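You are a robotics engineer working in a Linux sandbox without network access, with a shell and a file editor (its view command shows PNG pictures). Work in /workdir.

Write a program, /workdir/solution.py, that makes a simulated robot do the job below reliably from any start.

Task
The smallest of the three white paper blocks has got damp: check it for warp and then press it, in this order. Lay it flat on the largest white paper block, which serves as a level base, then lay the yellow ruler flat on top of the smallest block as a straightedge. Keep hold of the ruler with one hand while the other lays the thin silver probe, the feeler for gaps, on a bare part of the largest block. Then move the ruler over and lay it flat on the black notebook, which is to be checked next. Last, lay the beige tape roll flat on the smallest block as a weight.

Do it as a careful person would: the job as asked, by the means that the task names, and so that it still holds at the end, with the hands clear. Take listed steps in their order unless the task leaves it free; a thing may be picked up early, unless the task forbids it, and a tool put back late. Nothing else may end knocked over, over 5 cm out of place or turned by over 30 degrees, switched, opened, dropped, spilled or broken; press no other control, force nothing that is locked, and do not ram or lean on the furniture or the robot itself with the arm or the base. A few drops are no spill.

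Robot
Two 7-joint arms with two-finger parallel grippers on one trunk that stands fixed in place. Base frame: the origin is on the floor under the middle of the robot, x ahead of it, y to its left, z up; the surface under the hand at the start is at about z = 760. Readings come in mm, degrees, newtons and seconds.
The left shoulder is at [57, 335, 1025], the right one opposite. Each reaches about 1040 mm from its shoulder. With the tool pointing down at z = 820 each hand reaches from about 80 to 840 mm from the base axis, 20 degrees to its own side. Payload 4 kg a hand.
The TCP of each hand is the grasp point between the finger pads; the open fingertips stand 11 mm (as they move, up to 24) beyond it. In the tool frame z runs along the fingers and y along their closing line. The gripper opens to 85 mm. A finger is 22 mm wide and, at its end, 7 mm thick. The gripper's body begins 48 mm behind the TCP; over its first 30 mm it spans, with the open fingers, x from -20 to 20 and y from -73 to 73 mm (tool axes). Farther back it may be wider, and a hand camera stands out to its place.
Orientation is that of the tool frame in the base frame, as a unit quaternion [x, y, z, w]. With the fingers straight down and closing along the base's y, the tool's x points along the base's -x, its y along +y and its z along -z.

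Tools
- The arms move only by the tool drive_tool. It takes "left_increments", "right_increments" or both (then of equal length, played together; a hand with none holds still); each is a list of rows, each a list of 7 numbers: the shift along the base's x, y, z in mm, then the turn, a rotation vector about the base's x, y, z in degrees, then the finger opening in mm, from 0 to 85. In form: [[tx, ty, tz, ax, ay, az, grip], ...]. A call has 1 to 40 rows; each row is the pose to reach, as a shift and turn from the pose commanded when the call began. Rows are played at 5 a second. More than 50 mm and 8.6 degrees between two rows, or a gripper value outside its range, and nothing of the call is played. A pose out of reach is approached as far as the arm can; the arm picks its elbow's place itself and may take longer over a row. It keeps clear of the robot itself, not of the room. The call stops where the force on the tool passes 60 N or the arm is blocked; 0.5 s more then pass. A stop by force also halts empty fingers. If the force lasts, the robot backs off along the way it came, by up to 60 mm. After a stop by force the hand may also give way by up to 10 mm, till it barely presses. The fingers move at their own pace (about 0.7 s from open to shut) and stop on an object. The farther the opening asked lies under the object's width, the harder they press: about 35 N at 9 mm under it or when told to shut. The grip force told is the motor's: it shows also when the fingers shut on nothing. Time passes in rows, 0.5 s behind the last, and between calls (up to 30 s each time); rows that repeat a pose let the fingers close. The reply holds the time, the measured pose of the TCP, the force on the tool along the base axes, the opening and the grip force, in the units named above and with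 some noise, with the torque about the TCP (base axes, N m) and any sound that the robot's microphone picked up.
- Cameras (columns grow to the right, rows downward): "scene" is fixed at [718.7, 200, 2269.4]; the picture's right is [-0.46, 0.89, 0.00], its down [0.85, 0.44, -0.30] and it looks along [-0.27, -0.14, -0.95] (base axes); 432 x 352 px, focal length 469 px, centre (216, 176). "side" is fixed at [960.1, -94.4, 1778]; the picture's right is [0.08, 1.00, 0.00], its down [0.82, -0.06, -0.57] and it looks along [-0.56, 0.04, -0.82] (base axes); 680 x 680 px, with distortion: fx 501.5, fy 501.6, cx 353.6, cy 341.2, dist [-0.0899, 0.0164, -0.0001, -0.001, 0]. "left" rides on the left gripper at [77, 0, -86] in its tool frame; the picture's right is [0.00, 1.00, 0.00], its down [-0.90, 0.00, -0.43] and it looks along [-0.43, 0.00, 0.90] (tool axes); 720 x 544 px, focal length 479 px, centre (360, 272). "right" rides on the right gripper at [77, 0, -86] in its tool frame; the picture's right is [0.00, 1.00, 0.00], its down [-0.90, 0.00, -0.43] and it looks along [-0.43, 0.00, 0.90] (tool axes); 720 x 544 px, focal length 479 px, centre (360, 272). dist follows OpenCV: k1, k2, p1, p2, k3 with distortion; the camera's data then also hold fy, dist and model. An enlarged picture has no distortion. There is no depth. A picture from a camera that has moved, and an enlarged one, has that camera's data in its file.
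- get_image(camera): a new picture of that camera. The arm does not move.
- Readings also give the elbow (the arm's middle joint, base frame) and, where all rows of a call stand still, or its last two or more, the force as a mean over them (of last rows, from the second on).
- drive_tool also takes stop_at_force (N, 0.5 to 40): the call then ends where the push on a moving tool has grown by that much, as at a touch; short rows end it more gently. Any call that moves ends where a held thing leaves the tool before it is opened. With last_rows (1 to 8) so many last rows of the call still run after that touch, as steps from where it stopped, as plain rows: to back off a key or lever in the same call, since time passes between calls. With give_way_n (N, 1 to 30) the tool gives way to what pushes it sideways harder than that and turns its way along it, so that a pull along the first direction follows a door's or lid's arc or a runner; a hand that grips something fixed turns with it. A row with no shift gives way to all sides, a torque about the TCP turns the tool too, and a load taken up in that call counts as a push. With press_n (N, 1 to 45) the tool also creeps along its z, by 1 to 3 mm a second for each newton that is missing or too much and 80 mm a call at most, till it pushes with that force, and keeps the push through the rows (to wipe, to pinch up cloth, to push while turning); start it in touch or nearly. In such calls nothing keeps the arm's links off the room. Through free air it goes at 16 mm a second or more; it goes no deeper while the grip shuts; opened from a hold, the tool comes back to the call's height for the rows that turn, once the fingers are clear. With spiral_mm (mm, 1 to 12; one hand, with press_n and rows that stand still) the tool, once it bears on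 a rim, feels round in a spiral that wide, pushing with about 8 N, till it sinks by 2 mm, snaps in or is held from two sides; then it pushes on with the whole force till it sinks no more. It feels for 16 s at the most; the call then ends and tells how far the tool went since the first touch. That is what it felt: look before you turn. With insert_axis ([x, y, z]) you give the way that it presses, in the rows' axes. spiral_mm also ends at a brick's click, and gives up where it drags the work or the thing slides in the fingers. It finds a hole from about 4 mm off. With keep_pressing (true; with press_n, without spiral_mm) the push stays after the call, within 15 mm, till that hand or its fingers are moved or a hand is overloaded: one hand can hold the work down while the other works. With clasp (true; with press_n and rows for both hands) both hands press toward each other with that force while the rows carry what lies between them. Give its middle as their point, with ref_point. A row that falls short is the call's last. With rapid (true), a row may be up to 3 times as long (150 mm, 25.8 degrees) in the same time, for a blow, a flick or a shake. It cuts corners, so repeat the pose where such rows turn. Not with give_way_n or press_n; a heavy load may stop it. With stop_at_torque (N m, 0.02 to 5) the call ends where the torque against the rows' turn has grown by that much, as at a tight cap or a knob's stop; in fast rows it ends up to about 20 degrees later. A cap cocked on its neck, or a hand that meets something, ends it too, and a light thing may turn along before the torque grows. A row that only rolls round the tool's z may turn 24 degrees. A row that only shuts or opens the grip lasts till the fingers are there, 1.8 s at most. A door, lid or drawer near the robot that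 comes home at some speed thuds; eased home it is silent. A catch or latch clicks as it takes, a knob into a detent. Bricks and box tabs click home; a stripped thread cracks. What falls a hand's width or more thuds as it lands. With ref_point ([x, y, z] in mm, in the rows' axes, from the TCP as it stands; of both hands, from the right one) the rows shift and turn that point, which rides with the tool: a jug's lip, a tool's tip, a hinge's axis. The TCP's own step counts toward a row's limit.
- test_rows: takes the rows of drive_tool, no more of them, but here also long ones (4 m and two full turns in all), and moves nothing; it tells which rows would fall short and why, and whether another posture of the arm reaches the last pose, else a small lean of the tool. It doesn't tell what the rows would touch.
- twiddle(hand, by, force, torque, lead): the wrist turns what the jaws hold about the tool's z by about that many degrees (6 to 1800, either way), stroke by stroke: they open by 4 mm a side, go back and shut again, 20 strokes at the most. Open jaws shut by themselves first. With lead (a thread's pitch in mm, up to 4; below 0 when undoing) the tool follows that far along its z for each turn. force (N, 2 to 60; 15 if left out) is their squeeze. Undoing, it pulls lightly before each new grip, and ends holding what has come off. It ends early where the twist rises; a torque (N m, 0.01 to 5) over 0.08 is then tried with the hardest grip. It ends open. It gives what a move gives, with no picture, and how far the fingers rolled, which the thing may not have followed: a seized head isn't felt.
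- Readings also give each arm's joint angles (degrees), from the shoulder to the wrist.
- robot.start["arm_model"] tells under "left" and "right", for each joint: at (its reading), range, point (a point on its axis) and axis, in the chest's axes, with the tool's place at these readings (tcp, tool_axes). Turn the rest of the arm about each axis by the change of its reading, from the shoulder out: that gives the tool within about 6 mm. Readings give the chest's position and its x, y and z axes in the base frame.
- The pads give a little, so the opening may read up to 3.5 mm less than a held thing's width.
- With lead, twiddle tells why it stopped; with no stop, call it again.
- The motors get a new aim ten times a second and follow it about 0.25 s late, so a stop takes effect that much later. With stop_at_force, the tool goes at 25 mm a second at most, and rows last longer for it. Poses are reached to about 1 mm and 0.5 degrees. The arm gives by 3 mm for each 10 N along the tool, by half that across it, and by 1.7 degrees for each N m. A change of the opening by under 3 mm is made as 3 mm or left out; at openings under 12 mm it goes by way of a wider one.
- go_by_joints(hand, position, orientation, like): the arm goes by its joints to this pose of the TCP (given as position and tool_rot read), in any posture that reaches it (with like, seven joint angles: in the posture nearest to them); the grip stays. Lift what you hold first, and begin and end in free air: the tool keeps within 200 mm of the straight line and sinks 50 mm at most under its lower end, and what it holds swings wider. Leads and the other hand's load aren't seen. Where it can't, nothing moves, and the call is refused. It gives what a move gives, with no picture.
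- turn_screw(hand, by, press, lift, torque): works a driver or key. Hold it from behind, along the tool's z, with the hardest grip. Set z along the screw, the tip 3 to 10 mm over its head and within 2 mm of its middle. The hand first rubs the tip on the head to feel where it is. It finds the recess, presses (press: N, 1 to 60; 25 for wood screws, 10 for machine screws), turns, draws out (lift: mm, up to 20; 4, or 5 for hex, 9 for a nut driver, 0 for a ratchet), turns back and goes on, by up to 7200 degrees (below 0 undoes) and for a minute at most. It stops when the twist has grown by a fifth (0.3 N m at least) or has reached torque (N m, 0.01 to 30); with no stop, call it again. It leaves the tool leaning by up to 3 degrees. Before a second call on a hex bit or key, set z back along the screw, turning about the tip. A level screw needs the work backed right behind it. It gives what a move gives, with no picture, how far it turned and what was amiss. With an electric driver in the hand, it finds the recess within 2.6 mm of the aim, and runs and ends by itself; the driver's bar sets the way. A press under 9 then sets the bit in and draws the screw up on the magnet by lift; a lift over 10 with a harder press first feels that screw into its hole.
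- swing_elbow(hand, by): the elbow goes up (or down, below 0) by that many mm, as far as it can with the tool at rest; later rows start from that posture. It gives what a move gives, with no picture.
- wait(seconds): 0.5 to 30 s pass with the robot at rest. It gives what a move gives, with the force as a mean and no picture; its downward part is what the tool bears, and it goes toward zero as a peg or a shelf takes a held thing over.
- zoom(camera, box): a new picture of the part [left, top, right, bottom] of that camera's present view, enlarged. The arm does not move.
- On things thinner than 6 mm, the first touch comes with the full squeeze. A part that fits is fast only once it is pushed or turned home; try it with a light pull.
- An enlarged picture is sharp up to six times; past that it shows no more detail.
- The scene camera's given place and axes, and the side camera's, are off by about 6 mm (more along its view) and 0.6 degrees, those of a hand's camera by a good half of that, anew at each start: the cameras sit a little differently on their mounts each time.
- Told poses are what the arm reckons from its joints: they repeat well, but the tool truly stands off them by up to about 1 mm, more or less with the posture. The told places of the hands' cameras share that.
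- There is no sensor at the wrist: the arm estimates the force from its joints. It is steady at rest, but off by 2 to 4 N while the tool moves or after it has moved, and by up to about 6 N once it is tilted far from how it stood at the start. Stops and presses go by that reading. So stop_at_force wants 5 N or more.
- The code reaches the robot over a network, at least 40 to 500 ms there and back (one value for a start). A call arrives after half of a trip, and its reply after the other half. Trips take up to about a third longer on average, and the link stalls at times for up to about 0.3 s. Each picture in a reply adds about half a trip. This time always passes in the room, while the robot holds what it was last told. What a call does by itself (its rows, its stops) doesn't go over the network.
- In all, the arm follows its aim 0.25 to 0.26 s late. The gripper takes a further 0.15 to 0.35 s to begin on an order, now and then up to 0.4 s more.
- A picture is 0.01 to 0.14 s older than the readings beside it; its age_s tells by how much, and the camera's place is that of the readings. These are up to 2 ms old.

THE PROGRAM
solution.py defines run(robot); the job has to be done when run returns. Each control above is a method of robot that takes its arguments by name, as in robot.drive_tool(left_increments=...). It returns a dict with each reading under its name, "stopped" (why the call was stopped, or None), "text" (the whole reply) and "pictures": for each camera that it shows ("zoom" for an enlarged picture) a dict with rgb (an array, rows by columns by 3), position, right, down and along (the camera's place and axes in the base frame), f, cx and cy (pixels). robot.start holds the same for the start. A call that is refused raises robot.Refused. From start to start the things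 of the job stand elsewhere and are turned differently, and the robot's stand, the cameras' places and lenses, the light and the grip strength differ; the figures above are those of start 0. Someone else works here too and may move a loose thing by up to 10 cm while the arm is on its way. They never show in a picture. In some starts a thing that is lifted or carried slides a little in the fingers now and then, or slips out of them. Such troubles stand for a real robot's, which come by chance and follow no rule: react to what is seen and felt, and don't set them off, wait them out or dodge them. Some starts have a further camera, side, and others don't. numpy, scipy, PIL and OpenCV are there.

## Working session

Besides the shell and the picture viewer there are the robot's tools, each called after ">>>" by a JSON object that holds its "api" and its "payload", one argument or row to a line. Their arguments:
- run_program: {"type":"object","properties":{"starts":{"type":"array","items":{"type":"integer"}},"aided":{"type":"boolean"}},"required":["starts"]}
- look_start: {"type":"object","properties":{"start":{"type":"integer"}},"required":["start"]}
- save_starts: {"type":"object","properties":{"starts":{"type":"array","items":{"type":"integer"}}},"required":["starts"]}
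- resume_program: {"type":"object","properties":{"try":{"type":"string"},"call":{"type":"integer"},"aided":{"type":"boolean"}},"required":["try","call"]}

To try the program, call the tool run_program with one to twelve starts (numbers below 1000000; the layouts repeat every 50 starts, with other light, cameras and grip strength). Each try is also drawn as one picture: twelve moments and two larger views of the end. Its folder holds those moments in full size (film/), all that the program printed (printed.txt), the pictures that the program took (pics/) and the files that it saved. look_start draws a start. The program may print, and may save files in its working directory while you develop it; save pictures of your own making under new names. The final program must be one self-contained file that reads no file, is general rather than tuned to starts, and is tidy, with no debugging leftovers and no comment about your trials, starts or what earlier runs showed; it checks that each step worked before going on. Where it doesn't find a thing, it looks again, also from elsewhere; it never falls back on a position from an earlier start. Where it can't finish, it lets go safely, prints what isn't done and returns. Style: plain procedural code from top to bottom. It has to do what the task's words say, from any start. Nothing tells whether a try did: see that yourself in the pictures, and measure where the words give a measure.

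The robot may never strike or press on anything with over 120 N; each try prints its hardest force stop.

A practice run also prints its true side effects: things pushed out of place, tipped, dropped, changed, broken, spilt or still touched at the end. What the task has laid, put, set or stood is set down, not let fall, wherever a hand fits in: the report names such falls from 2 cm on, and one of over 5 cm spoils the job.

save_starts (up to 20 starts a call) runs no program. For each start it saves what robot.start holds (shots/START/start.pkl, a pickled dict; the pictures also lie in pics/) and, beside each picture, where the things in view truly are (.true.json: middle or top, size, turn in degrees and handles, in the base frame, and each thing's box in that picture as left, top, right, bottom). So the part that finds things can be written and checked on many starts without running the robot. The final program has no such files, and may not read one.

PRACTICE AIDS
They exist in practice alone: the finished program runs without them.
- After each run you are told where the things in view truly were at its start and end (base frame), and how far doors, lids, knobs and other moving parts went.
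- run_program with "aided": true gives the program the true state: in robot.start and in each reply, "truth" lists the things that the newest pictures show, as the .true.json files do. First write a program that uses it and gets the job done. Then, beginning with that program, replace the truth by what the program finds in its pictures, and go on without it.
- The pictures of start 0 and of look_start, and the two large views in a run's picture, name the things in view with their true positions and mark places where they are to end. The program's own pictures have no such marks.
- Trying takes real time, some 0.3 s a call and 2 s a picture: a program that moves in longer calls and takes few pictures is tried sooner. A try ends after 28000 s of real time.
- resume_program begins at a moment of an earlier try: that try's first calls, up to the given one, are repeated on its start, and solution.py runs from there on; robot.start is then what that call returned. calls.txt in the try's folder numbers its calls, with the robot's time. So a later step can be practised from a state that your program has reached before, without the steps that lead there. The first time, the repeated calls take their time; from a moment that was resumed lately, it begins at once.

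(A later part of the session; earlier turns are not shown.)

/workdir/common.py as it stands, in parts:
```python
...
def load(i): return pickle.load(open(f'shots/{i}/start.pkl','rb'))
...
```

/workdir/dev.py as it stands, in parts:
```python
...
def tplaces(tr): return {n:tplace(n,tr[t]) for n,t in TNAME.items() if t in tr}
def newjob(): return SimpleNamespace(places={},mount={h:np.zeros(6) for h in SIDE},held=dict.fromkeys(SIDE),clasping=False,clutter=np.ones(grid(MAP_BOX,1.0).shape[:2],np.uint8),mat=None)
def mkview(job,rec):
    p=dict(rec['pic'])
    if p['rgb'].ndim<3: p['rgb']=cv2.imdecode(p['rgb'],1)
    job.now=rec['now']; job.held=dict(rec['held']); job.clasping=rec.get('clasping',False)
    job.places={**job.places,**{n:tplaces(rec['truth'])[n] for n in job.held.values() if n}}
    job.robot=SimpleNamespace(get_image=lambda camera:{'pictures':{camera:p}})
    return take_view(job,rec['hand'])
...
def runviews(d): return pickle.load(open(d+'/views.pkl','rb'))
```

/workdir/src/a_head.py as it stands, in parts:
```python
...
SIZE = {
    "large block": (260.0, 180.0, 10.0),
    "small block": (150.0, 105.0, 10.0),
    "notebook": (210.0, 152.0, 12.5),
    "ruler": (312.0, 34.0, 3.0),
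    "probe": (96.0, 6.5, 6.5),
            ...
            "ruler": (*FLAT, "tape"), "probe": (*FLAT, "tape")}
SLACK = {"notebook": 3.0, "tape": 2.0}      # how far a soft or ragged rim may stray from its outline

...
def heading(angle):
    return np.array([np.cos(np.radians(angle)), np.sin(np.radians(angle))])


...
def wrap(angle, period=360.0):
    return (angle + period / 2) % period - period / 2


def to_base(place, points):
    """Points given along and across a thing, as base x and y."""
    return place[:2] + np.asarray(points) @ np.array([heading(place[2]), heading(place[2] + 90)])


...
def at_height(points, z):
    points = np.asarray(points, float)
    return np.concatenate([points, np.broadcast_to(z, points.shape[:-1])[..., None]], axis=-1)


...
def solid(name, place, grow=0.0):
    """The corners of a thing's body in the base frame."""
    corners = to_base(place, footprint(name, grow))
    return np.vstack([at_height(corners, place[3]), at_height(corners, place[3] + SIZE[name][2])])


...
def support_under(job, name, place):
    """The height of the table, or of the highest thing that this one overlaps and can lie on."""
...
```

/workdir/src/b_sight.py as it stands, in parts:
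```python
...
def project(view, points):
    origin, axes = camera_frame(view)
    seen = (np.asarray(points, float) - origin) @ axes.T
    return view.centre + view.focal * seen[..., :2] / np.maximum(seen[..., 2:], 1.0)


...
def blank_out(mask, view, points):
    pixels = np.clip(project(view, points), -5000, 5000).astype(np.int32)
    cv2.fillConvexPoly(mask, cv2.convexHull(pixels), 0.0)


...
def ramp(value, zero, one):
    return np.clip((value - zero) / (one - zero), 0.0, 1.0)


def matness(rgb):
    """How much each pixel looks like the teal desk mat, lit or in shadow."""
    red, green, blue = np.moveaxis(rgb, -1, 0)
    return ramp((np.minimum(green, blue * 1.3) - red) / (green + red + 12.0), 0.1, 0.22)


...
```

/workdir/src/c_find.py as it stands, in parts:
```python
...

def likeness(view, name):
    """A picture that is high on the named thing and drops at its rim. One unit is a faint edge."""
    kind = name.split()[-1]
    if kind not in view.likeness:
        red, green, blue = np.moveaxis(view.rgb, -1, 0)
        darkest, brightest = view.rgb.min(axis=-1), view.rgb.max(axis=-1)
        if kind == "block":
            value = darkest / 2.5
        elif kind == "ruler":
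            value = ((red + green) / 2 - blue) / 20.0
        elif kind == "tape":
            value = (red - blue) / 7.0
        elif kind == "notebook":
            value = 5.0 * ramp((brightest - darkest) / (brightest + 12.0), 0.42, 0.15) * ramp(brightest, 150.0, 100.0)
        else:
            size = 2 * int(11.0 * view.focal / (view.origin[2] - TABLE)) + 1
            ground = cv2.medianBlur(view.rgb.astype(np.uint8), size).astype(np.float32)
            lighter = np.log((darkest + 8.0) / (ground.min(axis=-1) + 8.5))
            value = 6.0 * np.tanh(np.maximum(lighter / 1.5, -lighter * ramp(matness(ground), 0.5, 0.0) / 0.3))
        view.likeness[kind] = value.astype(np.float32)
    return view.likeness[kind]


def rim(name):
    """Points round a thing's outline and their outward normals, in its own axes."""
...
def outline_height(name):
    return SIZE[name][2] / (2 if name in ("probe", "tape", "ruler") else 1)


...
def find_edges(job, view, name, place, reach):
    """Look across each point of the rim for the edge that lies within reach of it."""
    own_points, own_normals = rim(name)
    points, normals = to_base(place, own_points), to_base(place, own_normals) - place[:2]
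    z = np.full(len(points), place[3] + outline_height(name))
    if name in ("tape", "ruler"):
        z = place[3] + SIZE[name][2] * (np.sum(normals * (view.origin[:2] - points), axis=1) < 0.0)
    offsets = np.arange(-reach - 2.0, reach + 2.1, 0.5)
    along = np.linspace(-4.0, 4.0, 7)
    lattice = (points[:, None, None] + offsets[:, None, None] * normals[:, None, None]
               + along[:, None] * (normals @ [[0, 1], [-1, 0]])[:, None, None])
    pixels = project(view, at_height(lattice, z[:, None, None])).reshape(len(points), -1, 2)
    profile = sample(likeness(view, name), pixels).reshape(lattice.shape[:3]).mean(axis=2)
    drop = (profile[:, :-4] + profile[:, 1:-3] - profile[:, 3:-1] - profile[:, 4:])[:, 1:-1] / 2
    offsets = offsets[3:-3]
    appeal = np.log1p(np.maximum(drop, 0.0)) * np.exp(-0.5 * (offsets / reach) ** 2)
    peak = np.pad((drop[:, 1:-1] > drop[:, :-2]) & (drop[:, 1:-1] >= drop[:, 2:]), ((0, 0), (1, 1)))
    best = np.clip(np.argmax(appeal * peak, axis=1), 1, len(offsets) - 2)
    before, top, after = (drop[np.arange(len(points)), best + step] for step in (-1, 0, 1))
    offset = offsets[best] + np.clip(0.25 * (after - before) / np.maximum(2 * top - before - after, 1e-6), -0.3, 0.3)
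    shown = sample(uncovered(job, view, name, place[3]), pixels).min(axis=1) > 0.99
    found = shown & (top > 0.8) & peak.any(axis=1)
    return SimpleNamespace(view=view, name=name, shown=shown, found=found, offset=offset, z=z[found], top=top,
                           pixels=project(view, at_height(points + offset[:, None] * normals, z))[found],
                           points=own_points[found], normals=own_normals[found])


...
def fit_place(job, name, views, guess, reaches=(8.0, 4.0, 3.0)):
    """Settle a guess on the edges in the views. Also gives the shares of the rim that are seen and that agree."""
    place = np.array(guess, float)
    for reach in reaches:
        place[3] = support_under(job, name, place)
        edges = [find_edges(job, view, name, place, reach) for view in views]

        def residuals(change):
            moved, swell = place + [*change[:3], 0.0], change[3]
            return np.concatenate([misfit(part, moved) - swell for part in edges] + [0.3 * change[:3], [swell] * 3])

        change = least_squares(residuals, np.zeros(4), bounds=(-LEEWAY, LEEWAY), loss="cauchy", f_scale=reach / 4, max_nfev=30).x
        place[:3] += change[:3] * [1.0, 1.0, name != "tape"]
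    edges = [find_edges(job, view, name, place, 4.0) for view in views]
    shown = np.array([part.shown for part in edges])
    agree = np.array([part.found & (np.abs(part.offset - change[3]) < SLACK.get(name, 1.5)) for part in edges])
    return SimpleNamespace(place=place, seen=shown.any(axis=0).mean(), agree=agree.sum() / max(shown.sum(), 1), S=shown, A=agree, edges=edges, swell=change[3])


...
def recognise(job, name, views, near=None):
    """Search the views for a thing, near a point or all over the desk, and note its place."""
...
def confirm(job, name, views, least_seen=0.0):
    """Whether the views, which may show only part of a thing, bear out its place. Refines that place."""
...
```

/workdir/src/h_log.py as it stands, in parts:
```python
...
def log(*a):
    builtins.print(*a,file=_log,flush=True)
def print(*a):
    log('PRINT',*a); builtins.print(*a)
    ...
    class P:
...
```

```bash
cd /workdir && cat > t_survey.py <<'E'
import sys
from dev import *
from multiprocessing import Pool
cv2.setNumThreads(1)
def err(n,p,t):
    e=p-t; e[2]=0 if n=='tape' else wrap(e[2],360 if n=='probe' else 180); return np.round(e[:3],1).tolist()
def one(d):
    R=runviews(d); job=newjob(); job.mount,job.mat=pickle.load(open(d+'/cal.pkl','rb')); ns=sum(1 for r in R[:8] if r['who'][-1]=='survey'); V=[mkview(job,r) for r in R[:ns]]
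    T=tplaces(R[ns-1]['truth']); out=[]; t1=time.process_time()
    for n in sys.argv[2:] or SIZE:
        ok=recognise(job,n,V)
        good=[f for f in job.fits if np.linalg.norm((f.place-T[n])[:2])<8 and abs(err(n,f.place,T[n])[2])<5]; bad=[f for f in job.fits if not any(f is g for g in good)]
        fm=lambda f:f"s{f.seen:.2f} a{f.agree:.2f} c{f.score:.2f}"
        out.append((n,f"{d[5:]:12s}{n:12s}{ok!s:6s}{fm(good[0]) if good else 'MISSED'} w{good[0].swell if good else 0:.1f} {err(n,job.places[n],T[n]) if ok else ''} | rival {fm(max(bad,key=lambda f:f.agree*min(f.seen,.8)))} | {fm(max(bad,key=lambda f:f.score))} {time.process_time()-t1:.1f}s")); t1=time.process_time()
    return out
if __name__=='__main__':
    with Pool(2) as p: O=sum(p.map(one,sorted(glob.glob('runs/'+sys.argv[1]))),[])
    for n in SIZE:
        for m,o in O:
            if m==n: print(o)
E
rm -rf runs/007_start{2,3,8,10,20}/cal.pkl; mkdir -p old; mv runs/007_start{2,3,8,10,20} old/; time python3 t_survey.py '0[01][07]*'
```

```text
007_start1  large block True  s1.00 a1.00 c0.59 w1.1 [-0.6, 0.2, -0.2] | rival s0.82 a0.65 c0.37 | s0.82 a0.65 c0.37 1.7s
007_start11 large block True  s1.00 a0.99 c0.61 w-0.1 [-0.0, -1.0, 0.3] | rival s0.89 a0.63 c0.35 | s0.89 a0.63 c0.35 1.6s
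007_start15 large block True  s1.00 a0.92 c0.63 w-0.1 [0.4, -0.7, -0.1] | rival s1.00 a0.55 c0.32 | s1.00 a0.54 c0.37 1.7s
007_start23 large block True  s1.00 a1.00 c0.59 w0.8 [-0.8, -1.4, -0.0] | rival s1.00 a0.62 c0.32 | s0.76 a0.64 c0.37 1.6s
007_start6  large block True  s1.00 a1.00 c0.60 w0.5 [-0.7, 0.2, -0.6] | rival s0.81 a0.72 c0.37 | s0.81 a0.72 c0.37 1.6s
010_start10 large block True  s1.00 a0.96 c0.58 w1.0 [0.0, 0.5, -0.1] | rival s1.00 a0.60 c0.33 | s0.71 a0.65 c0.33 1.7s
010_start12 large block True  s1.00 a1.00 c0.66 w0.4 [-1.0, -0.6, 0.4] | rival s0.83 a0.75 c0.39 | s1.00 a0.63 c0.41 1.5s
010_start2  large block True  s1.00 a1.00 c0.59 w0.7 [-0.6, -0.1, 0.3] | rival s0.70 a0.80 c0.34 | s1.00 a0.67 c0.36 1.7s
010_start20 large block True  s1.00 a1.00 c0.60 w0.5 [-0.1, -0.2, -0.1] | rival s0.91 a0.74 c0.34 | s1.00 a0.60 c0.36 1.6s
010_start25 large block True  s1.00 a1.00 c0.61 w0.8 [-0.5, 0.6, 0.2] | rival s1.00 a0.61 c0.33 | s1.00 a0.58 c0.35 1.6s
010_start27 large block True  s1.00 a1.00 c0.59 w0.4 [0.5, -0.7, 0.0] | rival s0.69 a0.74 c0.39 | s0.69 a0.74 c0.39 1.6s
010_start3  large block True  s1.00 a0.90 c0.57 w0.7 [1.5, -0.3, -0.1] | rival s1.00 a0.60 c0.32 | s1.00 a0.60 c0.32 1.6s
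010_start8  large block True  s1.00 a1.00 c0.61 w0.5 [-0.2, 0.5, 0.0] | rival s1.00 a0.57 c0.35 | s0.40 a0.96 c0.39 1.6s
007_start1  small block True  s1.00 a0.94 c0.62 w0.7 [-0.1, -0.1, 0.3] | rival s0.73 a0.72 c0.36 | s1.00 a0.53 c0.37 0.8s
007_start11 small block True  s1.00 a1.00 c0.68 w0.4 [-0.3, 0.3, 0.2] | rival s0.69 a0.79 c0.36 | s0.69 a0.79 c0.36 0.8s
007_start15 small block True  s1.00 a0.99 c0.64 w0.0 [0.7, 0.1, 0.2] | rival s1.00 a0.59 c0.39 | s1.00 a0.59 c0.39 0.8s
007_start23 small block True  s1.00 a1.00 c0.64 w0.4 [-0.3, -1.1, 0.4] | rival s0.74 a0.59 c0.37 | s0.74 a0.59 c0.37 0.8s
007_start6  small block True  s1.00 a1.00 c0.59 w0.4 [-1.4, 0.2, 0.4] | rival s0.60 a0.92 c0.36 | s0.83 a0.46 c0.38 0.7s
010_start10 small block True  s1.00 a1.00 c0.59 w0.7 [-0.0, 0.1, 0.1] | rival s0.67 a0.83 c0.41 | s0.67 a0.83 c0.41 0.7s
010_start12 small block True  s1.00 a1.00 c0.63 w0.4 [-0.2, 0.0, 0.2] | rival s0.77 a0.76 c0.36 | s1.00 a0.52 c0.42 0.7s
010_start2  small block True  s1.00 a1.00 c0.60 w0.7 [0.5, -0.1, -0.1] | rival s0.85 a0.49 c0.36 | s0.85 a0.49 c0.36 0.8s
010_start20 small block True  s1.00 a1.00 c0.61 w0.4 [-0.2, -0.0, 0.1] | rival s0.83 a0.67 c0.36 | s0.85 a0.52 c0.38 0.7s
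010_start25 small block True  s1.00 a1.00 c0.64 w0.2 [-0.1, -0.3, -0.0] | rival s0.65 a0.76 c0.38 | s0.65 a0.76 c0.38 0.7s
010_start27 small block True  s1.00 a1.00 c0.65 w0.5 [-0.1, -0.5, -0.2] | rival s0.59 a0.92 c0.39 | s0.60 a0.89 c0.41 0.7s
010_start3  small block True  s1.00 a0.96 c0.57 w0.4 [-1.3, 1.3, 0.5] | rival s0.69 a0.78 c0.34 | s0.59 a0.78 c0.36 0.7s
010_start8  small block True  s1.00 a0.99 c0.62 w0.6 [-0.3, 0.4, -0.2] | rival s1.00 a0.54 c0.39 | s1.00 a0.54 c0.39 0.8s
007_start1  notebook    True  s1.00 a0.93 c0.44 w0.5 [-4.4, -0.2, -0.3] | rival s1.00 a0.56 c0.23 | s1.00 a0.56 c0.23 1.3s
007_start11 notebook    True  s1.00 a0.82 c0.34 w-0.1 [2.7, -4.6, -0.3] | rival s1.00 a0.50 c0.20 | s1.00 a0.47 c0.21 1.3s
007_start15 notebook    True  s0.92 a0.91 c0.38 w0.3 [-2.5, -3.3, -0.3] | rival s0.77 a0.69 c0.20 | s0.77 a0.69 c0.20 1.3s
007_start23 notebook    True  s1.00 a0.79 c0.39 w-0.4 [1.7, -3.1, -0.4] | rival s1.00 a0.54 c0.21 | s1.00 a0.49 c0.23 1.2s
007_start6  notebook    True  s1.00 a0.88 c0.36 w0.6 [1.6, 0.4, 0.1] | rival s1.00 a0.53 c0.20 | s1.00 a0.52 c0.20 1.2s
010_start10 notebook    True  s1.00 a0.76 c0.39 w-0.4 [2.8, -0.5, 0.6] | rival s0.89 a0.57 c0.21 | s0.56 a0.49 c0.22 1.2s
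010_start12 notebook    True  s1.00 a0.73 c0.32 w-0.7 [2.2, -1.5, 0.6] | rival s1.00 a0.45 c0.20 | s1.00 a0.45 c0.20 1.2s
010_start2  notebook    True  s1.00 a0.80 c0.34 w0.5 [0.9, 0.2, -0.3] | rival s0.81 a0.66 c0.21 | s0.80 a0.53 c0.22 1.2s
010_start20 notebook    True  s1.00 a0.84 c0.38 w-0.6 [0.7, -3.7, 0.2] | rival s0.91 a0.39 c0.20 | s0.71 a0.34 c0.21 1.2s
010_start25 notebook    True  s1.00 a0.96 c0.41 w-0.2 [1.8, 0.6, 0.1] | rival s1.00 a0.54 c0.24 | s1.00 a0.54 c0.24 1.2s
010_start27 notebook    True  s1.00 a0.87 c0.39 w-0.1 [2.7, -3.9, 0.1] | rival s0.68 a0.46 c0.21 | s0.67 a0.46 c0.22 1.2s
010_start3  notebook    False s1.00 a0.70 c0.31 w0.3  | rival s1.00 a0.43 c0.19 | s1.00 a0.43 c0.19 1.2s
010_start8  notebook    True  s1.00 a0.73 c0.24 w0.2 [-1.8, 0.2, 0.1] | rival s1.00 a0.47 c0.16 | s1.00 a0.44 c0.17 1.2s
007_start1  ruler       True  s1.00 a0.99 c0.51 w-0.2 [0.2, 1.2, 0.0] | rival s1.00 a0.90 c0.44 | s1.00 a0.90 c0.44 1.8s
007_start11 ruler       True  s1.00 a0.96 c0.49 w-0.4 [0.5, -2.3, -0.1] | rival s1.00 a0.88 c0.42 | s1.00 a0.88 c0.42 1.7s
007_start15 ruler       True  s1.00 a0.98 c0.51 w-0.3 [-0.4, -0.7, 0.1] | rival s1.00 a0.88 c0.43 | s1.00 a0.85 c0.43 1.8s
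007_start23 ruler       True  s1.00 a1.00 c0.50 w-0.2 [-0.5, -1.8, 0.1] | rival s1.00 a0.88 c0.42 | s1.00 a0.52 c0.43 1.7s
007_start6  ruler       True  s1.00 a0.97 c0.51 w-0.2 [0.1, 0.0, -0.2] | rival s1.00 a0.87 c0.42 | s1.00 a0.87 c0.42 1.7s
010_start10 ruler       True  s1.00 a0.99 c0.51 w-0.1 [0.8, 0.5, -0.0] | rival s1.00 a0.88 c0.44 | s1.00 a0.88 c0.44 1.6s
010_start12 ruler       True  s1.00 a1.00 c0.56 w-0.2 [-0.8, -0.5, 0.1] | rival s1.00 a0.88 c0.46 | s1.00 a0.88 c0.46 1.7s
010_start2  ruler       True  s1.00 a1.00 c0.45 w-0.1 [-0.6, 0.8, 0.2] | rival s1.00 a0.87 c0.39 | s1.00 a0.84 c0.40 1.6s
010_start20 ruler       True  s1.00 a0.92 c0.50 w-0.2 [0.2, 0.5, 0.2] | rival s1.00 a0.84 c0.43 | s1.00 a0.84 c0.43 1.6s
010_start25 ruler       True  s1.00 a0.98 c0.44 w-0.3 [0.8, 1.2, -0.4] | rival s1.00 a0.89 c0.41 | s1.00 a0.89 c0.41 1.6s
010_start27 ruler       True  s1.00 a1.00 c0.46 w-0.3 [1.8, -0.8, 0.3] | rival s1.00 a0.92 c0.40 | s1.00 a0.92 c0.40 1.6s
010_start3  ruler       True  s1.00 a0.99 c0.53 w-0.1 [1.6, -0.2, -0.2] | rival s1.00 a0.91 c0.47 | s1.00 a0.91 c0.47 1.6s
010_start8  ruler       True  s1.00 a0.98 c0.52 w-0.3 [0.7, 0.3, 0.0] | rival s1.00 a0.86 c0.44 | s1.00 a0.84 c0.44 1.6s
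007_start1  probe       True  s1.00 a0.92 c0.44 w1.4 [0.4, 0.9, 0.4] | rival s1.00 a0.70 c0.39 | s1.00 a0.62 c0.40 4.2s
007_start11 probe       True  s1.00 a1.00 c0.48 w0.6 [0.5, -0.5, -0.1] | rival s1.00 a0.77 c0.39 | s1.00 a0.75 c0.43 4.2s
007_start15 probe       True  s1.00 a0.90 c0.44 w0.5 [0.8, -2.0, -0.0] | rival s0.96 a0.74 c0.37 | s1.00 a0.71 c0.39 4.2s
007_start23 probe       True  s1.00 a0.98 c0.42 w0.7 [0.6, -2.2, 0.1] | rival s1.00 a0.75 c0.34 | s1.00 a0.63 c0.39 4.3s
007_start6  probe       True  s1.00 a0.85 c0.40 w1.0 [-1.3, -1.6, 0.3] | rival s1.00 a0.77 c0.41 | s1.00 a0.77 c0.41 4.3s
010_start10 probe       True  s1.00 a0.80 c0.30 w1.8 [0.8, -0.9, -0.0] | rival s1.00 a0.65 c0.30 | s1.00 a0.64 c0.32 4.2s
010_start12 probe       True  s1.00 a0.94 c0.43 w0.8 [0.2, -0.4, -0.4] | rival s1.00 a0.74 c0.35 | s1.00 a0.67 c0.37 4.4s
010_start2  probe       True  s1.00 a0.79 c0.40 w1.4 [0.7, 0.4, -0.3] | rival s1.00 a0.69 c0.40 | s0.64 a0.83 c0.43 4.2s
010_start20 probe       True  s1.00 a0.97 c0.44 w0.1 [-0.0, -1.9, 0.4] | rival s1.00 a0.72 c0.36 | s1.00 a0.68 c0.40 4.0s
010_start25 probe       True  s1.00 a0.87 c0.45 w0.6 [0.3, -0.6, 0.4] | rival s1.00 a0.62 c0.34 | s1.00 a0.61 c0.38 4.1s
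010_start27 probe       True  s1.00 a0.82 c0.39 w0.9 [-171.1, 568.8, -91.9] | rival s1.00 a0.91 c0.29 | s1.00 a0.62 c0.36 4.0s
010_start3  probe       False s0.54 a0.89 c0.34 w0.8  | rival s0.68 a0.71 c0.35 | s1.00 a0.37 c0.37 4.1s
010_start8  probe       True  s0.82 a0.93 c0.43 w1.0 [-0.0, -0.0, 0.1] | rival s0.86 a0.76 c0.37 | s0.64 a0.81 c0.38 4.1s
007_start1  tape        True  s1.00 a0.99 c0.22 w0.6 [0.0, -0.5, 0.0] | rival s1.00 a0.16 c0.12 | s0.49 a0.15 c0.12 0.6s
007_start11 tape        True  s1.00 a0.98 c0.21 w0.5 [-0.1, 0.2, 0.0] | rival s1.00 a0.15 c0.11 | s1.00 a0.11 c0.12 0.5s
007_start15 tape        True  s1.00 a0.94 c0.23 w0.3 [0.4, 0.3, 0.0] | rival s1.00 a0.19 c0.11 | s0.92 a0.11 c0.13 0.5s
007_start23 tape        True  s1.00 a0.99 c0.22 w0.5 [-0.7, -1.3, 0.0] | rival s1.00 a0.22 c0.12 | s1.00 a0.22 c0.12 0.5s
007_start6  tape        True  s1.00 a0.99 c0.23 w0.5 [-1.7, 0.3, 0.0] | rival s1.00 a0.13 c0.12 | s1.00 a0.09 c0.16 0.5s
010_start10 tape        True  s1.00 a0.76 c0.23 w0.5 [0.2, -0.8, 0.0] | rival s0.29 a0.31 c0.13 | s0.28 a0.28 c0.18 0.5s
010_start12 tape        True  s1.00 a0.94 c0.24 w0.4 [-0.8, 0.2, 0.0] | rival s0.21 a0.37 c0.12 | s0.58 a0.12 c0.14 0.5s
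010_start2  tape        True  s1.00 a0.99 c0.31 w0.6 [0.9, -0.2, 0.0] | rival s1.00 a0.18 c0.12 | s1.00 a0.18 c0.12 0.5s
010_start20 tape        True  s1.00 a0.99 c0.21 w0.6 [-0.1, -0.2, 0.0] | rival s1.00 a0.18 c0.13 | s0.60 a0.11 c0.14 0.5s
010_start25 tape        True  s1.00 a0.92 c0.15 w0.3 [-0.1, -0.4, 0.0] | rival s0.46 a0.20 c0.16 | s0.46 a0.20 c0.16 0.6s
010_start27 tape        True  s1.00 a1.00 c0.24 w0.6 [-0.1, 0.0, 0.0] | rival s1.00 a0.09 c0.13 | s0.51 a0.13 c0.15 0.5s
010_start3  tape        True  s1.00 a0.99 c0.25 w0.5 [-0.9, 1.2, 0.0] | rival s1.00 a0.15 c0.13 | s0.34 a0.21 c0.13 0.6s
010_start8  tape        True  s1.00 a0.96 c0.25 w0.5 [0.4, 0.1, 0.0] | rival s1.00 a0.11 c0.15 | s0.40 a0.11 c0.15 0.5s
real	1m10.913s
user	2m10.177s
sys	0m1.050s
```

```bash
cd /workdir && cat >> dev.py <<'E'
def draw(view,name,fit,k,size=360,like=True):
    """crop round a fit: picture with rim marks, and the likeness"""
    e=fit.edges[k]; pts,nr=rim(name); P=project(view,at_height(to_base(fit.place,pts),fit.place[3]+outline_height(name)))
    lo=np.clip(P.min(0)-25,0,[719,543]); hi=np.clip(P.max(0)+25,0,[720,544]); c=(lo+hi)/2; h=max((hi-lo).max()/2,30); s=size/(2*h)
    M=np.array([[s,0,size/2-s*c[0]],[0,s,size/2-s*c[1]]])
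    im=cv2.warpAffine(view.rgb,M,(size,size)).astype(np.uint8); L=cv2.warpAffine(likeness(view,name),M,(size,size)); L=cv2.cvtColor(cv2.normalize(L,None,0,255,cv2.NORM_MINMAX).astype(np.uint8),cv2.COLOR_GRAY2RGB)
    for p,n,sh,a in zip(P,project(view,at_height(to_base(fit.place,pts+nr*3*h/150*(view.origin[2]-760)/450),fit.place[3]+outline_height(name))),fit.S[k],fit.A[k]):
        q=(M@[*n,1]).astype(int).tolist(); cv2.circle(im,q,1,(0,255,0) if a else (255,0,0) if sh else (0,0,255),-1)
    return np.hstack([im,L]) if like else im
def grid_out(ims,cols,out='v/s.png'):
    ims=list(ims)
    while len(ims)%cols: ims.append(np.zeros_like(ims[0]))
    cv2.imwrite(out,np.vstack([np.hstack(ims[i:i+cols]) for i in range(0,len(ims),cols)])[...,::-1])
def loadrun(d):
    d=d if d.startswith('runs') else 'runs/'+d
    R=runviews(d); job=newjob(); job.mount,job.mat=pickle.load(open(d+'/cal.pkl','rb')); return R,job
E
python3 - <<'E'
from dev import *
ims=[]
for d,n in [('010_start27','probe'),('010_start3','probe'),('010_start10','probe'),('007_start6','probe')]:
    R,job=loadrun(d); V=[mkview(job,r) for r in R[:6]]; recognise(job,n,V)
    for f in sorted(job.fits,key=lambda f:-f.agree*min(f.seen,.8))[:3]:
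        k=int(np.argmax(f.S.sum(1))); im=draw(V[k],n,f,k,300); cv2.putText(im,f"{d[4:]} v{k} s{f.seen:.2f} a{f.agree:.2f} c{f.score:.2f}",(3,14),0,0.5,(255,0,255),1); ims.append(im)
for d,n in [('010_start3','notebook'),('010_start8','notebook'),('010_start12','notebook')]:
    R,job=loadrun(d); V=[mkview(job,r) for r in R[:6]]; recognise(job,n,V)
    f=max(job.fits,key=lambda f:f.score); k=int(np.argmax(f.S.sum(1))); ims.append(draw(V[k],n,f,k,300))
grid_out(ims,3)
E
```

```text
(no output)
```

View /workdir/v/s.png

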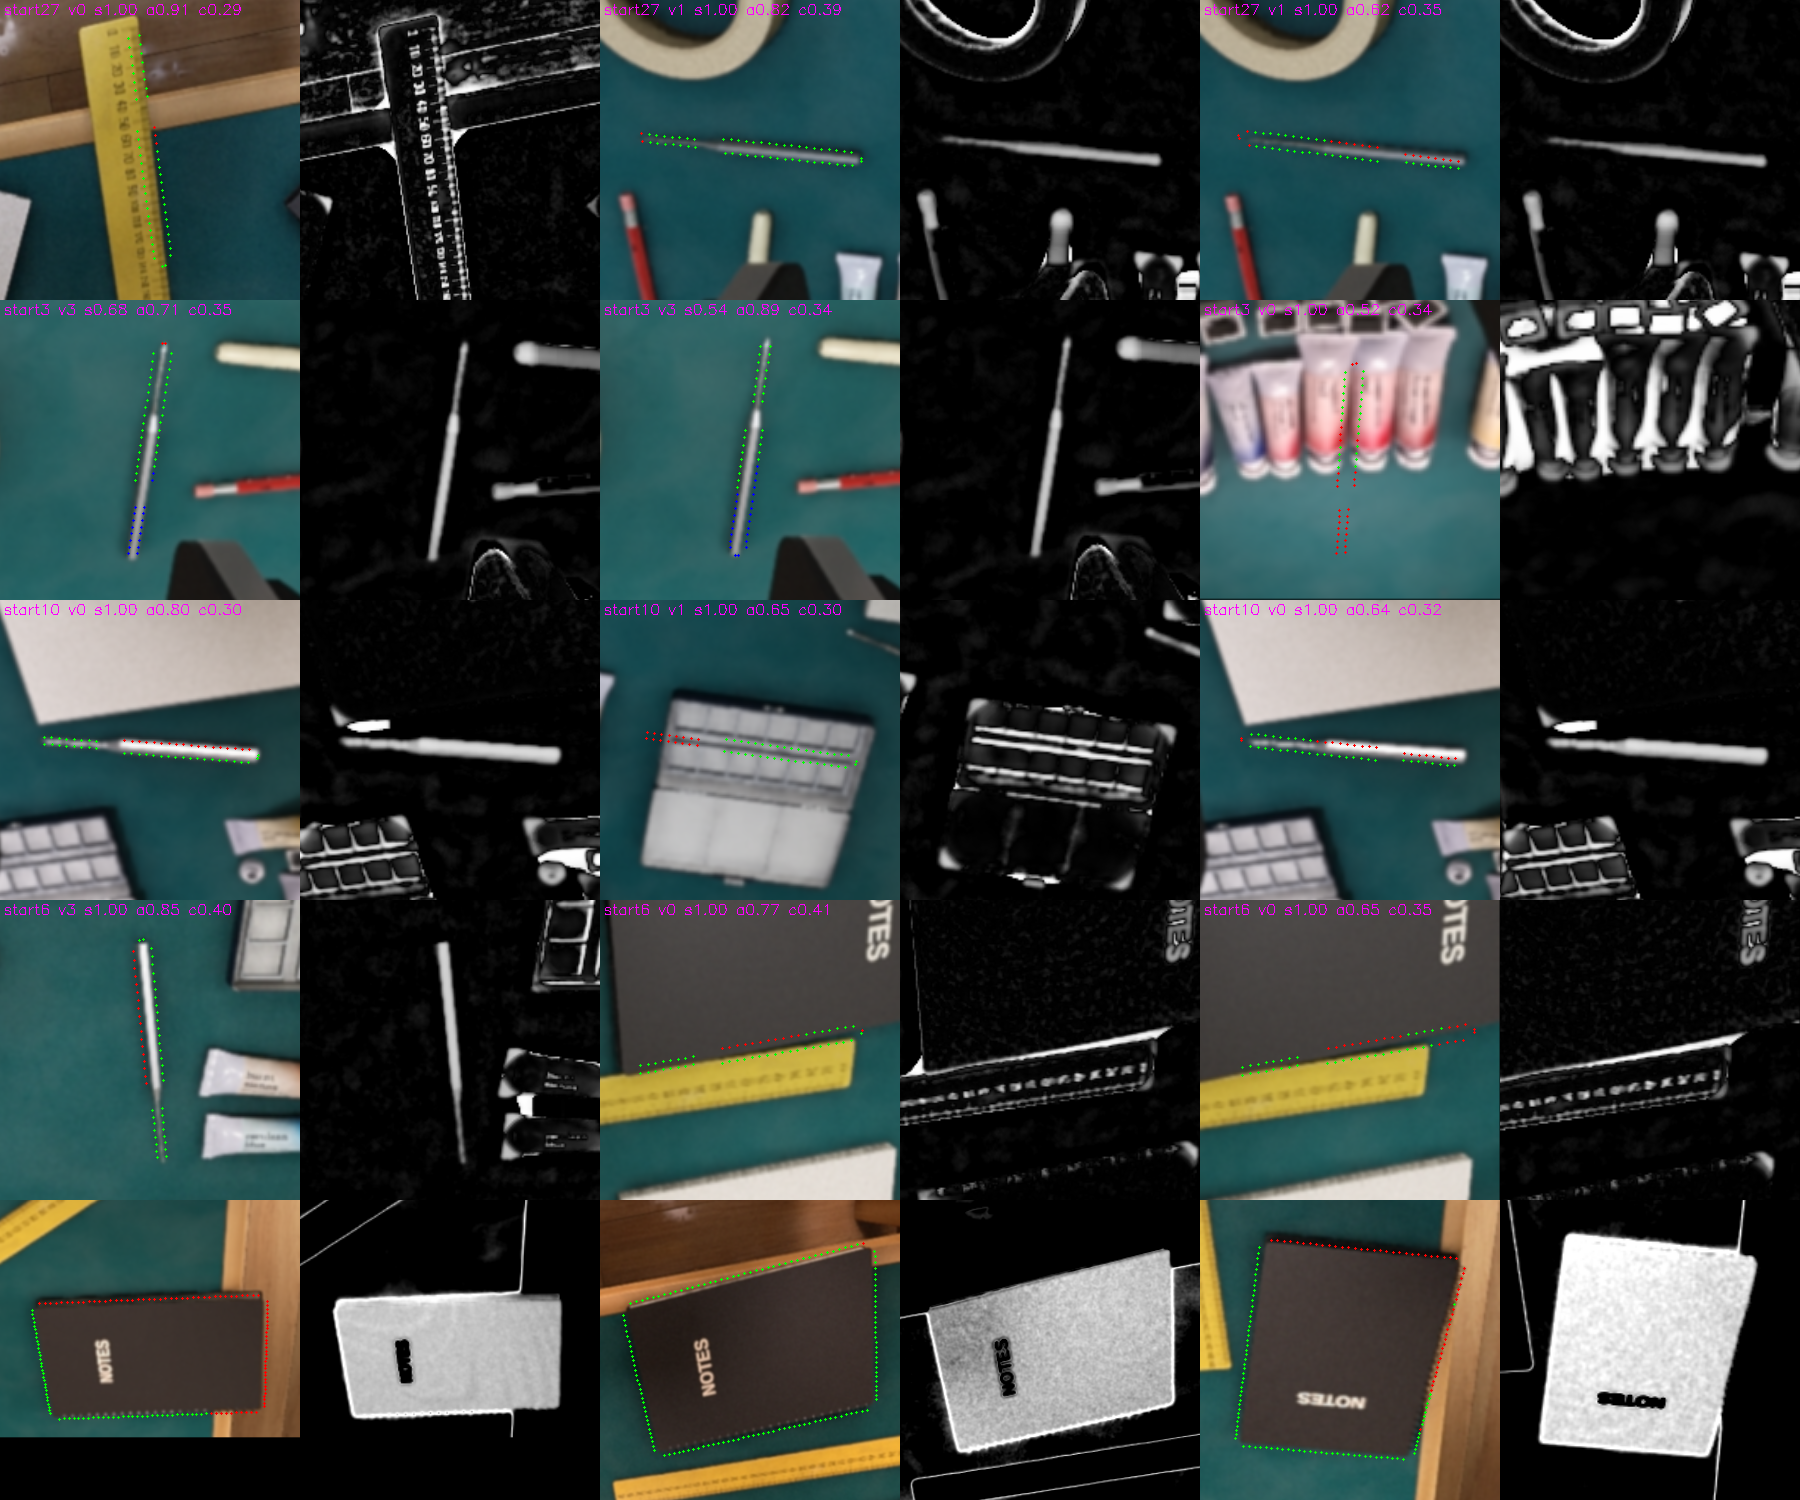

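```bash
cd /workdir && python3 - <<'E'
p='src/c_find.py'; s=open(p).read()
s=s.replace('def likeness(view, name):','def likeness(job, view, name):').replace('likeness(view, name), p','likeness(job, view, name), p')
s=s.replace('''            ground = cv2.medianBlur(view.rgb.astype(np.uint8), size).astype(np.float32)
            lighter = np.log((darkest + 8.0) / (ground.min(axis=-1) + 8.5))
            value = 6.0 * np.tanh(np.maximum(lighter / 1.5, -lighter * ramp(matness(ground), 0.5, 0.0) / 0.3))
''','''            lighter = np.log((darkest + 8.0) / (cv2.medianBlur(darkest.astype(np.uint8), size) + 8.5))
            off_paper = np.ones_like(darkest)
            for block in {"large block", "small block"} & set(job.places):
                blank_out(off_paper, view, solid(block, job.places[block], grow=-3.0))
            value = 6.0 * np.tanh(np.maximum(lighter / 1.5, (off_paper - 1.0) * lighter / 0.3))
''')
s=s.replace('value = (red - blue) / 7.0','value = TAPEV(red, green, blue)')
s=s.replace('''    return SIZE[name][2] / (2 if name in ("probe", "tape", "ruler") else 1)''','''    return SIZE[name][2] / (2 if name in ("probe", "notebook", "ruler") else 1)''')
s=s.replace('if name in ("tape", "ruler"):\n        z =','if name in ("tape", "ruler", "notebook"):\n        z =')
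s=s.replace('''    edges = [find_edges(job, view, name, place, 4.0) for view in views]
    shown = np.array([part.shown for part in edges])
    agree = np.array([part.found & (np.abs(part.offset - change[3]) < SLACK.get(name, 1.5)) for part in edges])''','''    slack = SLACK.get(name, 1.6)
    edges = [find_edges(job, view, name, place, slack + 2.5) for view in views]
    shown = np.array([part.shown for part in edges])
    agree = np.array([part.found / (1.0 + ((part.offset - change[3]) / slack) ** 4) for part in edges])''')
s+="TAPEV = lambda red, green, blue: 30.0 * (red - blue) / (red + blue + 30.0)\n"
open(p,'w').write(s)
p='src/a_head.py'; s=open(p).read()
s=s.replace('SLACK = {"notebook": 3.0, "tape": 2.0}','SLACK = {"notebook": 4.0, "tape": 2.5, "probe": 2.0}'); open(p,'w').write(s)
p='dev.py'; s=open(p).read()
s=s.replace('L=cv2.warpAffine(likeness(view,name)','L=cv2.warpAffine(view.likeness[name.split()[-1]]').replace('(0,255,0) if a else','(0,255,0) if a>0.5 else'); open(p,'w').write(s)
E
time python3 t_survey.py '0[01][07]*' notebook probe tape
```

```text
007_start1  notebook    True  s1.00 a0.98 c0.38 w-0.9 [-3.4, 1.6, -0.4] | rival s1.00 a0.56 c0.24 | s1.00 a0.54 c0.25 1.3s
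007_start11 notebook    True  s1.00 a0.92 c0.38 w-1.4 [3.8, -2.9, -0.4] | rival s1.00 a0.54 c0.21 | s1.00 a0.54 c0.21 1.3s
007_start15 notebook    True  s0.91 a0.96 c0.38 w-1.4 [-2.8, -1.1, -0.2] | rival s0.77 a0.67 c0.21 | s0.82 a0.59 c0.24 1.3s
007_start23 notebook    True  s1.00 a0.98 c0.42 w-1.7 [3.2, -1.9, -0.4] | rival s1.00 a0.61 c0.22 | s1.00 a0.60 c0.26 1.3s
007_start6  notebook    True  s1.00 a0.96 c0.33 w-0.1 [2.9, 1.0, 0.1] | rival s1.00 a0.51 c0.19 | s1.00 a0.48 c0.22 1.4s
010_start10 notebook    True  s1.00 a0.98 c0.38 w-1.2 [3.6, 0.3, 0.6] | rival s1.00 a0.55 c0.22 | s1.00 a0.54 c0.24 1.3s
010_start12 notebook    True  s1.00 a0.94 c0.31 w-0.8 [2.2, -1.9, 0.5] | rival s1.00 a0.45 c0.21 | s1.00 a0.45 c0.21 1.4s
010_start2  notebook    True  s0.96 a0.96 c0.31 w-0.3 [1.5, 0.7, -0.3] | rival s0.80 a0.71 c0.24 | s0.80 a0.71 c0.24 1.3s
010_start20 notebook    True  s1.00 a0.95 c0.39 w-1.4 [0.1, -2.7, 0.2] | rival s1.00 a0.56 c0.22 | s1.00 a0.53 c0.22 1.3s
010_start25 notebook    True  s1.00 a0.99 c0.39 w-1.4 [2.9, 1.7, 0.1] | rival s1.00 a0.57 c0.24 | s1.00 a0.57 c0.24 1.3s
010_start27 notebook    True  s1.00 a0.99 c0.42 w-1.4 [3.5, -3.1, 0.0] | rival s1.00 a0.52 c0.23 | s0.65 a0.44 c0.25 1.3s
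010_start3  notebook    True  s1.00 a0.94 c0.25 w-1.0 [4.5, -2.3, -0.1] | rival s0.80 a0.56 c0.19 | s0.80 a0.56 c0.19 1.3s
010_start8  notebook    True  s1.00 a0.94 c0.27 w-0.8 [-0.1, 1.4, 0.0] | rival s1.00 a0.56 c0.18 | s1.00 a0.35 c0.18 1.4s
007_start1  probe       True  s1.00 a0.95 c0.44 w1.4 [0.4, 0.9, 0.4] | rival s1.00 a0.72 c0.39 | s1.00 a0.66 c0.40 4.1s
007_start11 probe       True  s1.00 a0.98 c0.48 w0.6 [0.5, -0.5, -0.1] | rival s1.00 a0.78 c0.39 | s1.00 a0.70 c0.40 4.2s
007_start15 probe       True  s1.00 a0.93 c0.44 w0.5 [0.8, -2.0, -0.0] | rival s0.96 a0.78 c0.35 | s1.00 a0.76 c0.37 4.1s
007_start23 probe       True  s1.00 a0.96 c0.42 w0.7 [0.6, -2.2, 0.1] | rival s1.00 a0.73 c0.34 | s1.00 a0.71 c0.39 4.2s
007_start6  probe       True  s1.00 a0.91 c0.40 w1.0 [-1.3, -1.6, 0.3] | rival s0.80 a0.78 c0.33 | s1.00 a0.71 c0.35 4.2s
010_start10 probe       True  s1.00 a0.87 c0.30 w1.8 [0.8, -0.9, -0.0] | rival s1.00 a0.72 c0.29 | s1.00 a0.67 c0.32 4.1s
010_start12 probe       True  s1.00 a0.96 c0.43 w0.8 [0.2, -0.4, -0.4] | rival s1.00 a0.75 c0.35 | s1.00 a0.71 c0.37 4.2s
010_start2  probe       True  s1.00 a0.90 c0.40 w1.4 [0.7, 0.4, -0.3] | rival s1.00 a0.71 c0.40 | s1.00 a0.71 c0.40 4.2s
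010_start20 probe       True  s1.00 a0.98 c0.44 w0.1 [-0.0, -1.9, 0.4] | rival s1.00 a0.77 c0.36 | s1.00 a0.71 c0.40 4.0s
010_start25 probe       True  s1.00 a0.93 c0.45 w0.6 [0.3, -0.6, 0.4] | rival s0.64 a0.89 c0.32 | s1.00 a0.70 c0.38 4.0s
010_start27 probe       True  s1.00 a0.89 c0.39 w0.9 [0.7, -1.7, -0.6] | rival s1.00 a0.67 c0.36 | s1.00 a0.67 c0.36 4.0s
010_start3  probe       False s0.48 a0.92 c0.34 w0.8  | rival s0.68 a0.74 c0.35 | s0.68 a0.74 c0.35 4.0s
010_start8  probe       True  s0.80 a0.95 c0.43 w1.0 [-0.0, -0.0, 0.1] | rival s0.86 a0.79 c0.37 | s0.64 a0.89 c0.38 4.0s
007_start1  tape        True  s1.00 a0.97 c0.28 w1.3 [0.2, -0.8, 0.0] | rival s0.58 a0.23 c0.14 | s0.58 a0.23 c0.14 0.5s
007_start11 tape        True  s1.00 a0.97 c0.28 w1.2 [0.1, 0.0, 0.0] | rival s1.00 a0.18 c0.13 | s0.71 a0.18 c0.14 0.6s
007_start15 tape        True  s1.00 a0.92 c0.20 w0.9 [0.5, 0.1, 0.0] | rival s1.00 a0.36 c0.18 | s1.00 a0.36 c0.18 0.6s
007_start23 tape        True  s1.00 a0.92 c0.25 w1.1 [-0.5, -1.6, 0.0] | rival s1.00 a0.24 c0.14 | s1.00 a0.24 c0.14 0.6s
007_start6  tape        True  s1.00 a0.96 c0.28 w1.3 [-1.6, 0.1, 0.0] | rival s0.74 a0.20 c0.15 | s0.74 a0.20 c0.15 0.5s
010_start10 tape        True  s1.00 a0.73 c0.15 w1.1 [0.4, -0.8, 0.0] | rival s0.63 a0.20 c0.14 | s0.97 a0.15 c0.15 0.5s
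010_start12 tape        True  s1.00 a0.92 c0.21 w1.1 [-0.6, -0.2, 0.0] | rival s1.00 a0.21 c0.13 | s0.81 a0.15 c0.16 0.5s
010_start2  tape        True  s1.00 a0.93 c0.27 w1.5 [0.8, -0.5, 0.0] | rival s0.94 a0.34 c0.14 | s1.00 a0.18 c0.16 0.5s
010_start20 tape        True  s1.00 a0.97 c0.30 w1.1 [-0.0, -0.6, 0.0] | rival s0.59 a0.34 c0.17 | s0.59 a0.34 c0.17 0.5s
010_start25 tape        True  s1.00 a0.92 c0.25 w0.5 [0.1, -0.7, 0.0] | rival s0.41 a0.23 c0.15 | s0.41 a0.23 c0.15 0.5s
010_start27 tape        True  s1.00 a0.96 c0.29 w1.3 [0.0, -0.2, 0.0] | rival s0.51 a0.21 c0.13 | s0.14 a0.24 c0.15 0.5s
010_start3  tape        True  s1.00 a0.96 c0.25 w1.2 [-0.7, 1.0, 0.0] | rival s1.00 a0.29 c0.13 | s1.00 a0.29 c0.13 0.6s
010_start8  tape        True  s1.00 a0.93 c0.25 w0.9 [0.8, -0.2, 0.0] | rival s1.00 a0.15 c0.13 | s1.00 a0.15 c0.13 0.5s
real	0m42.321s
user	1m17.862s
sys	0m0.626s
```

```bash
cd /workdir && cat > t_conf.py <<'E'
import sys
from dev import *
from multiprocessing import Pool
from collections import defaultdict
cv2.setNumThreads(1)
def err(n,p,t):
    e=p-t; e[2]=0 if n=='tape' else wrap(e[2],360 if n=='probe' else 180); return np.round(e[:3],1)
def cases(d):
    R,job=loadrun(d)
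    for c in pickle.load(open(d+'/calls.pkl','rb')):
        if c['fn']!='confirm': continue
        n=c['name']; r=R[c['views'][-1]]; T=tplaces(r['truth'])
        if n not in T or np.linalg.norm((c['before'][n]-T[n])[:2])>8: continue
        job.places={k:x.copy() for k,x in T.items()}
        V=[mkview(job,R[i]) for i in c['views']]
        for k in job.places:
            if k not in job.held.values(): job.places[k][3]=support_under(job,k,job.places[k])
        z=V[0].origin[2]-job.places[n][3]
        yield (n,r['who'][-2] if r['who'][-1]=='still_there' else 'locate','lo' if z<(122 if n!='tape' else 135) else 'hi' ,str(r['held'][r['hand']] or r['held']['right'] if 'carry' in r['who'][-2] else r['held'][r['hand']]),int(job.places[n][3])),job,V,n,c
def one(d):
    rng=np.random.default_rng(0); out=[]
    for key,job,V,n,c in cases(d):
        t=job.places[n].copy()
        job.places[n]=t+[*rng.normal(0,1.5,2),rng.normal(0,0.6),0]; ok=confirm(job,n,V,**c['kw']); f=job.fits[0]; neg=[]
        for a in np.arange(0,360,45):
            job.places[n]=t+[*(rng.uniform(30,90)*heading(t[2]+a+rng.normal(0,4))),rng.normal(0,1.5),0]; ok2=confirm(job,n,V,**c['kw']); neg.append((ok2,job.fits[0].agree,job.fits[0].seen))
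        job.places[n]=t
        out.append((key,d[5:],c['views'],ok,f.seen,f.agree,err(n,f.place,t),neg))
    return out
if __name__=='__main__':
    with Pool(2) as p: O=sum(p.map(one,sorted(glob.glob('runs/'+sys.argv[1]))),[])
    K=defaultdict(list)
    for o in O: K[o[0]].append(o)
    for k in sorted(K):
        L=K[k]; neg=sum((o[7] for o in L),[]); E=np.abs([o[6] for o in L])
        print(' '.join(map(str,k)).ljust(52),f"pass {sum(o[3] for o in L)}/{len(L)} seen>={min(o[4] for o in L):.2f} agree",np.round(sorted(o[5] for o in L)[:3],2),f"err {E[:,:2].max():.1f} {E[:,2].max():.1f} | false {sum(x[0] for x in neg)}/{len(neg)} a90 {np.percentile([x[1] for x in neg],90):.2f}",[(o[1][-7:],o[2][0]) for o in L if not o[3]][:4] or '')
E
time python3 t_conf.py '010*'
```

```text
large block carry_to_large_block hi small block 760  pass 8/8 seen>=0.08 agree [1. 1. 1.] err 3.3 0.4 | false 13/64 a90 1.00 
large block lay_on hi probe 760                      pass 8/8 seen>=0.09 agree [1. 1. 1.] err 1.5 0.4 | false 15/64 a90 0.87 
large block lay_on lo probe 760                      pass 8/8 seen>=0.07 agree [1. 1. 1.] err 2.0 0.4 | false 14/64 a90 0.85 
large block locate hi None 760                       pass 17/17 seen>=0.78 agree [1. 1. 1.] err 0.9 0.3 | false 9/136 a90 0.67 
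notebook lay_on hi ruler 760                         pass 15/15 seen>=0.12 agree [0.97 0.98 0.99] err 4.9 0.9 | false 21/120 a90 0.98 
notebook lay_on lo ruler 760                         pass 1/1 seen>=0.20 agree [1.] err 1.9 0.2 | false 1/8 a90 0.71 
notebook locate hi None 760                          pass 10/10 seen>=0.81 agree [0.91 0.93 0.95] err 3.9 0.7 | false 1/80 a90 0.52 
probe check_for_warp hi None 770                     pass 8/8 seen>=0.32 agree [0.9  0.91 0.91] err 5.8 2.9 | false 14/64 a90 0.83 
probe locate hi None 770                             pass 8/8 seen>=1.00 agree [0.67 0.71 0.75] err 5.0 2.6 | false 1/64 a90 0.52 
probe slide_free hi None 784                         pass 2/2 seen>=0.48 agree [1. 1.] err 2.4 0.6 | false 0/16 a90 0.40 
probe try_pinch hi None 760                          pass 8/8 seen>=0.46 agree [0.99 0.99 1.  ] err 3.6 0.7 | false 7/64 a90 0.67 
probe try_pinch hi None 784                          pass 1/1 seen>=0.36 agree [1.] err 1.8 0.2 | false 2/8 a90 0.83 
probe try_pinch lo None 760                          pass 8/8 seen>=0.21 agree [0.99 0.99 1.  ] err 5.6 2.5 | false 5/64 a90 0.43 
probe try_pinch lo None 784                          pass 1/1 seen>=0.21 agree [1.] err 1.7 0.4 | false 0/8 a90 0.16 
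ruler locate hi None 772                             pass 8/8 seen>=0.90 agree [0.94 0.98 0.99] err 2.1 0.6 | false 15/64 a90 0.84 
ruler slide_free hi None 760                         pass 1/1 seen>=0.70 agree [0.96] err 0.8 0.4 | false 2/8 a90 0.90 
ruler slide_free hi None 772                         pass 2/2 seen>=0.63 agree [1. 1.] err 0.6 0.5 | false 4/16 a90 0.93 
ruler try_pinch hi None 760                          pass 10/10 seen>=0.71 agree [1. 1. 1.] err 4.2 0.5 | false 19/80 a90 0.94 
ruler try_pinch hi None 772                          pass 2/2 seen>=0.62 agree [1. 1.] err 1.9 0.1 | false 4/16 a90 0.96 
ruler try_pinch lo None 760                          pass 10/10 seen>=0.21 agree [1. 1. 1.] err 4.1 0.5 | false 19/80 a90 1.00 
ruler try_pinch lo None 772                          pass 2/2 seen>=0.15 agree [1. 1.] err 1.7 0.1 | false 3/16 a90 0.87 
small block lay_on hi ruler 770                      pass 8/8 seen>=0.29 agree [1. 1. 1.] err 2.6 0.6 | false 22/64 a90 0.91 
small block lay_on hi tape 770                       pass 18/18 seen>=0.03 agree [0.67 1.   1.  ] err 3.6 1.4 | false 38/144 a90 1.00 
small block lay_on lo ruler 770                      pass 8/8 seen>=0.27 agree [0.75 0.82 0.95] err 6.2 0.6 | false 21/64 a90 0.87 
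small block locate hi None 770                       pass 23/24 seen>=0.59 agree [0.91 0.93 0.95] err 1.3 0.5 | false 9/192 a90 0.60 [('start12', 48)]
small block try_clasp hi None 760                    pass 9/9 seen>=0.80 agree [0.92 0.95 0.96] err 1.4 0.5 | false 14/72 a90 0.72 
small block try_clasp lo None 760                    pass 8/8 seen>=0.34 agree [0.95 0.98 0.98] err 2.0 1.0 | false 11/64 a90 0.76 
tape locate hi None 780                              pass 8/8 seen>=1.00 agree [0.97 0.98 0.98] err 1.3 0.0 | false 0/64 a90 0.13 
tape try_pinch hi None 760                           pass 8/8 seen>=0.70 agree [0.85 0.98 0.98] err 1.9 0.0 | false 0/64 a90 0.24 
tape try_pinch lo None 760                           pass 8/8 seen>=0.24 agree [0.8  0.81 0.94] err 2.1 0.0 | false 1/64 a90 0.31 
real	0m18.274s
user	0m34.509s
sys	0m0.124s
```

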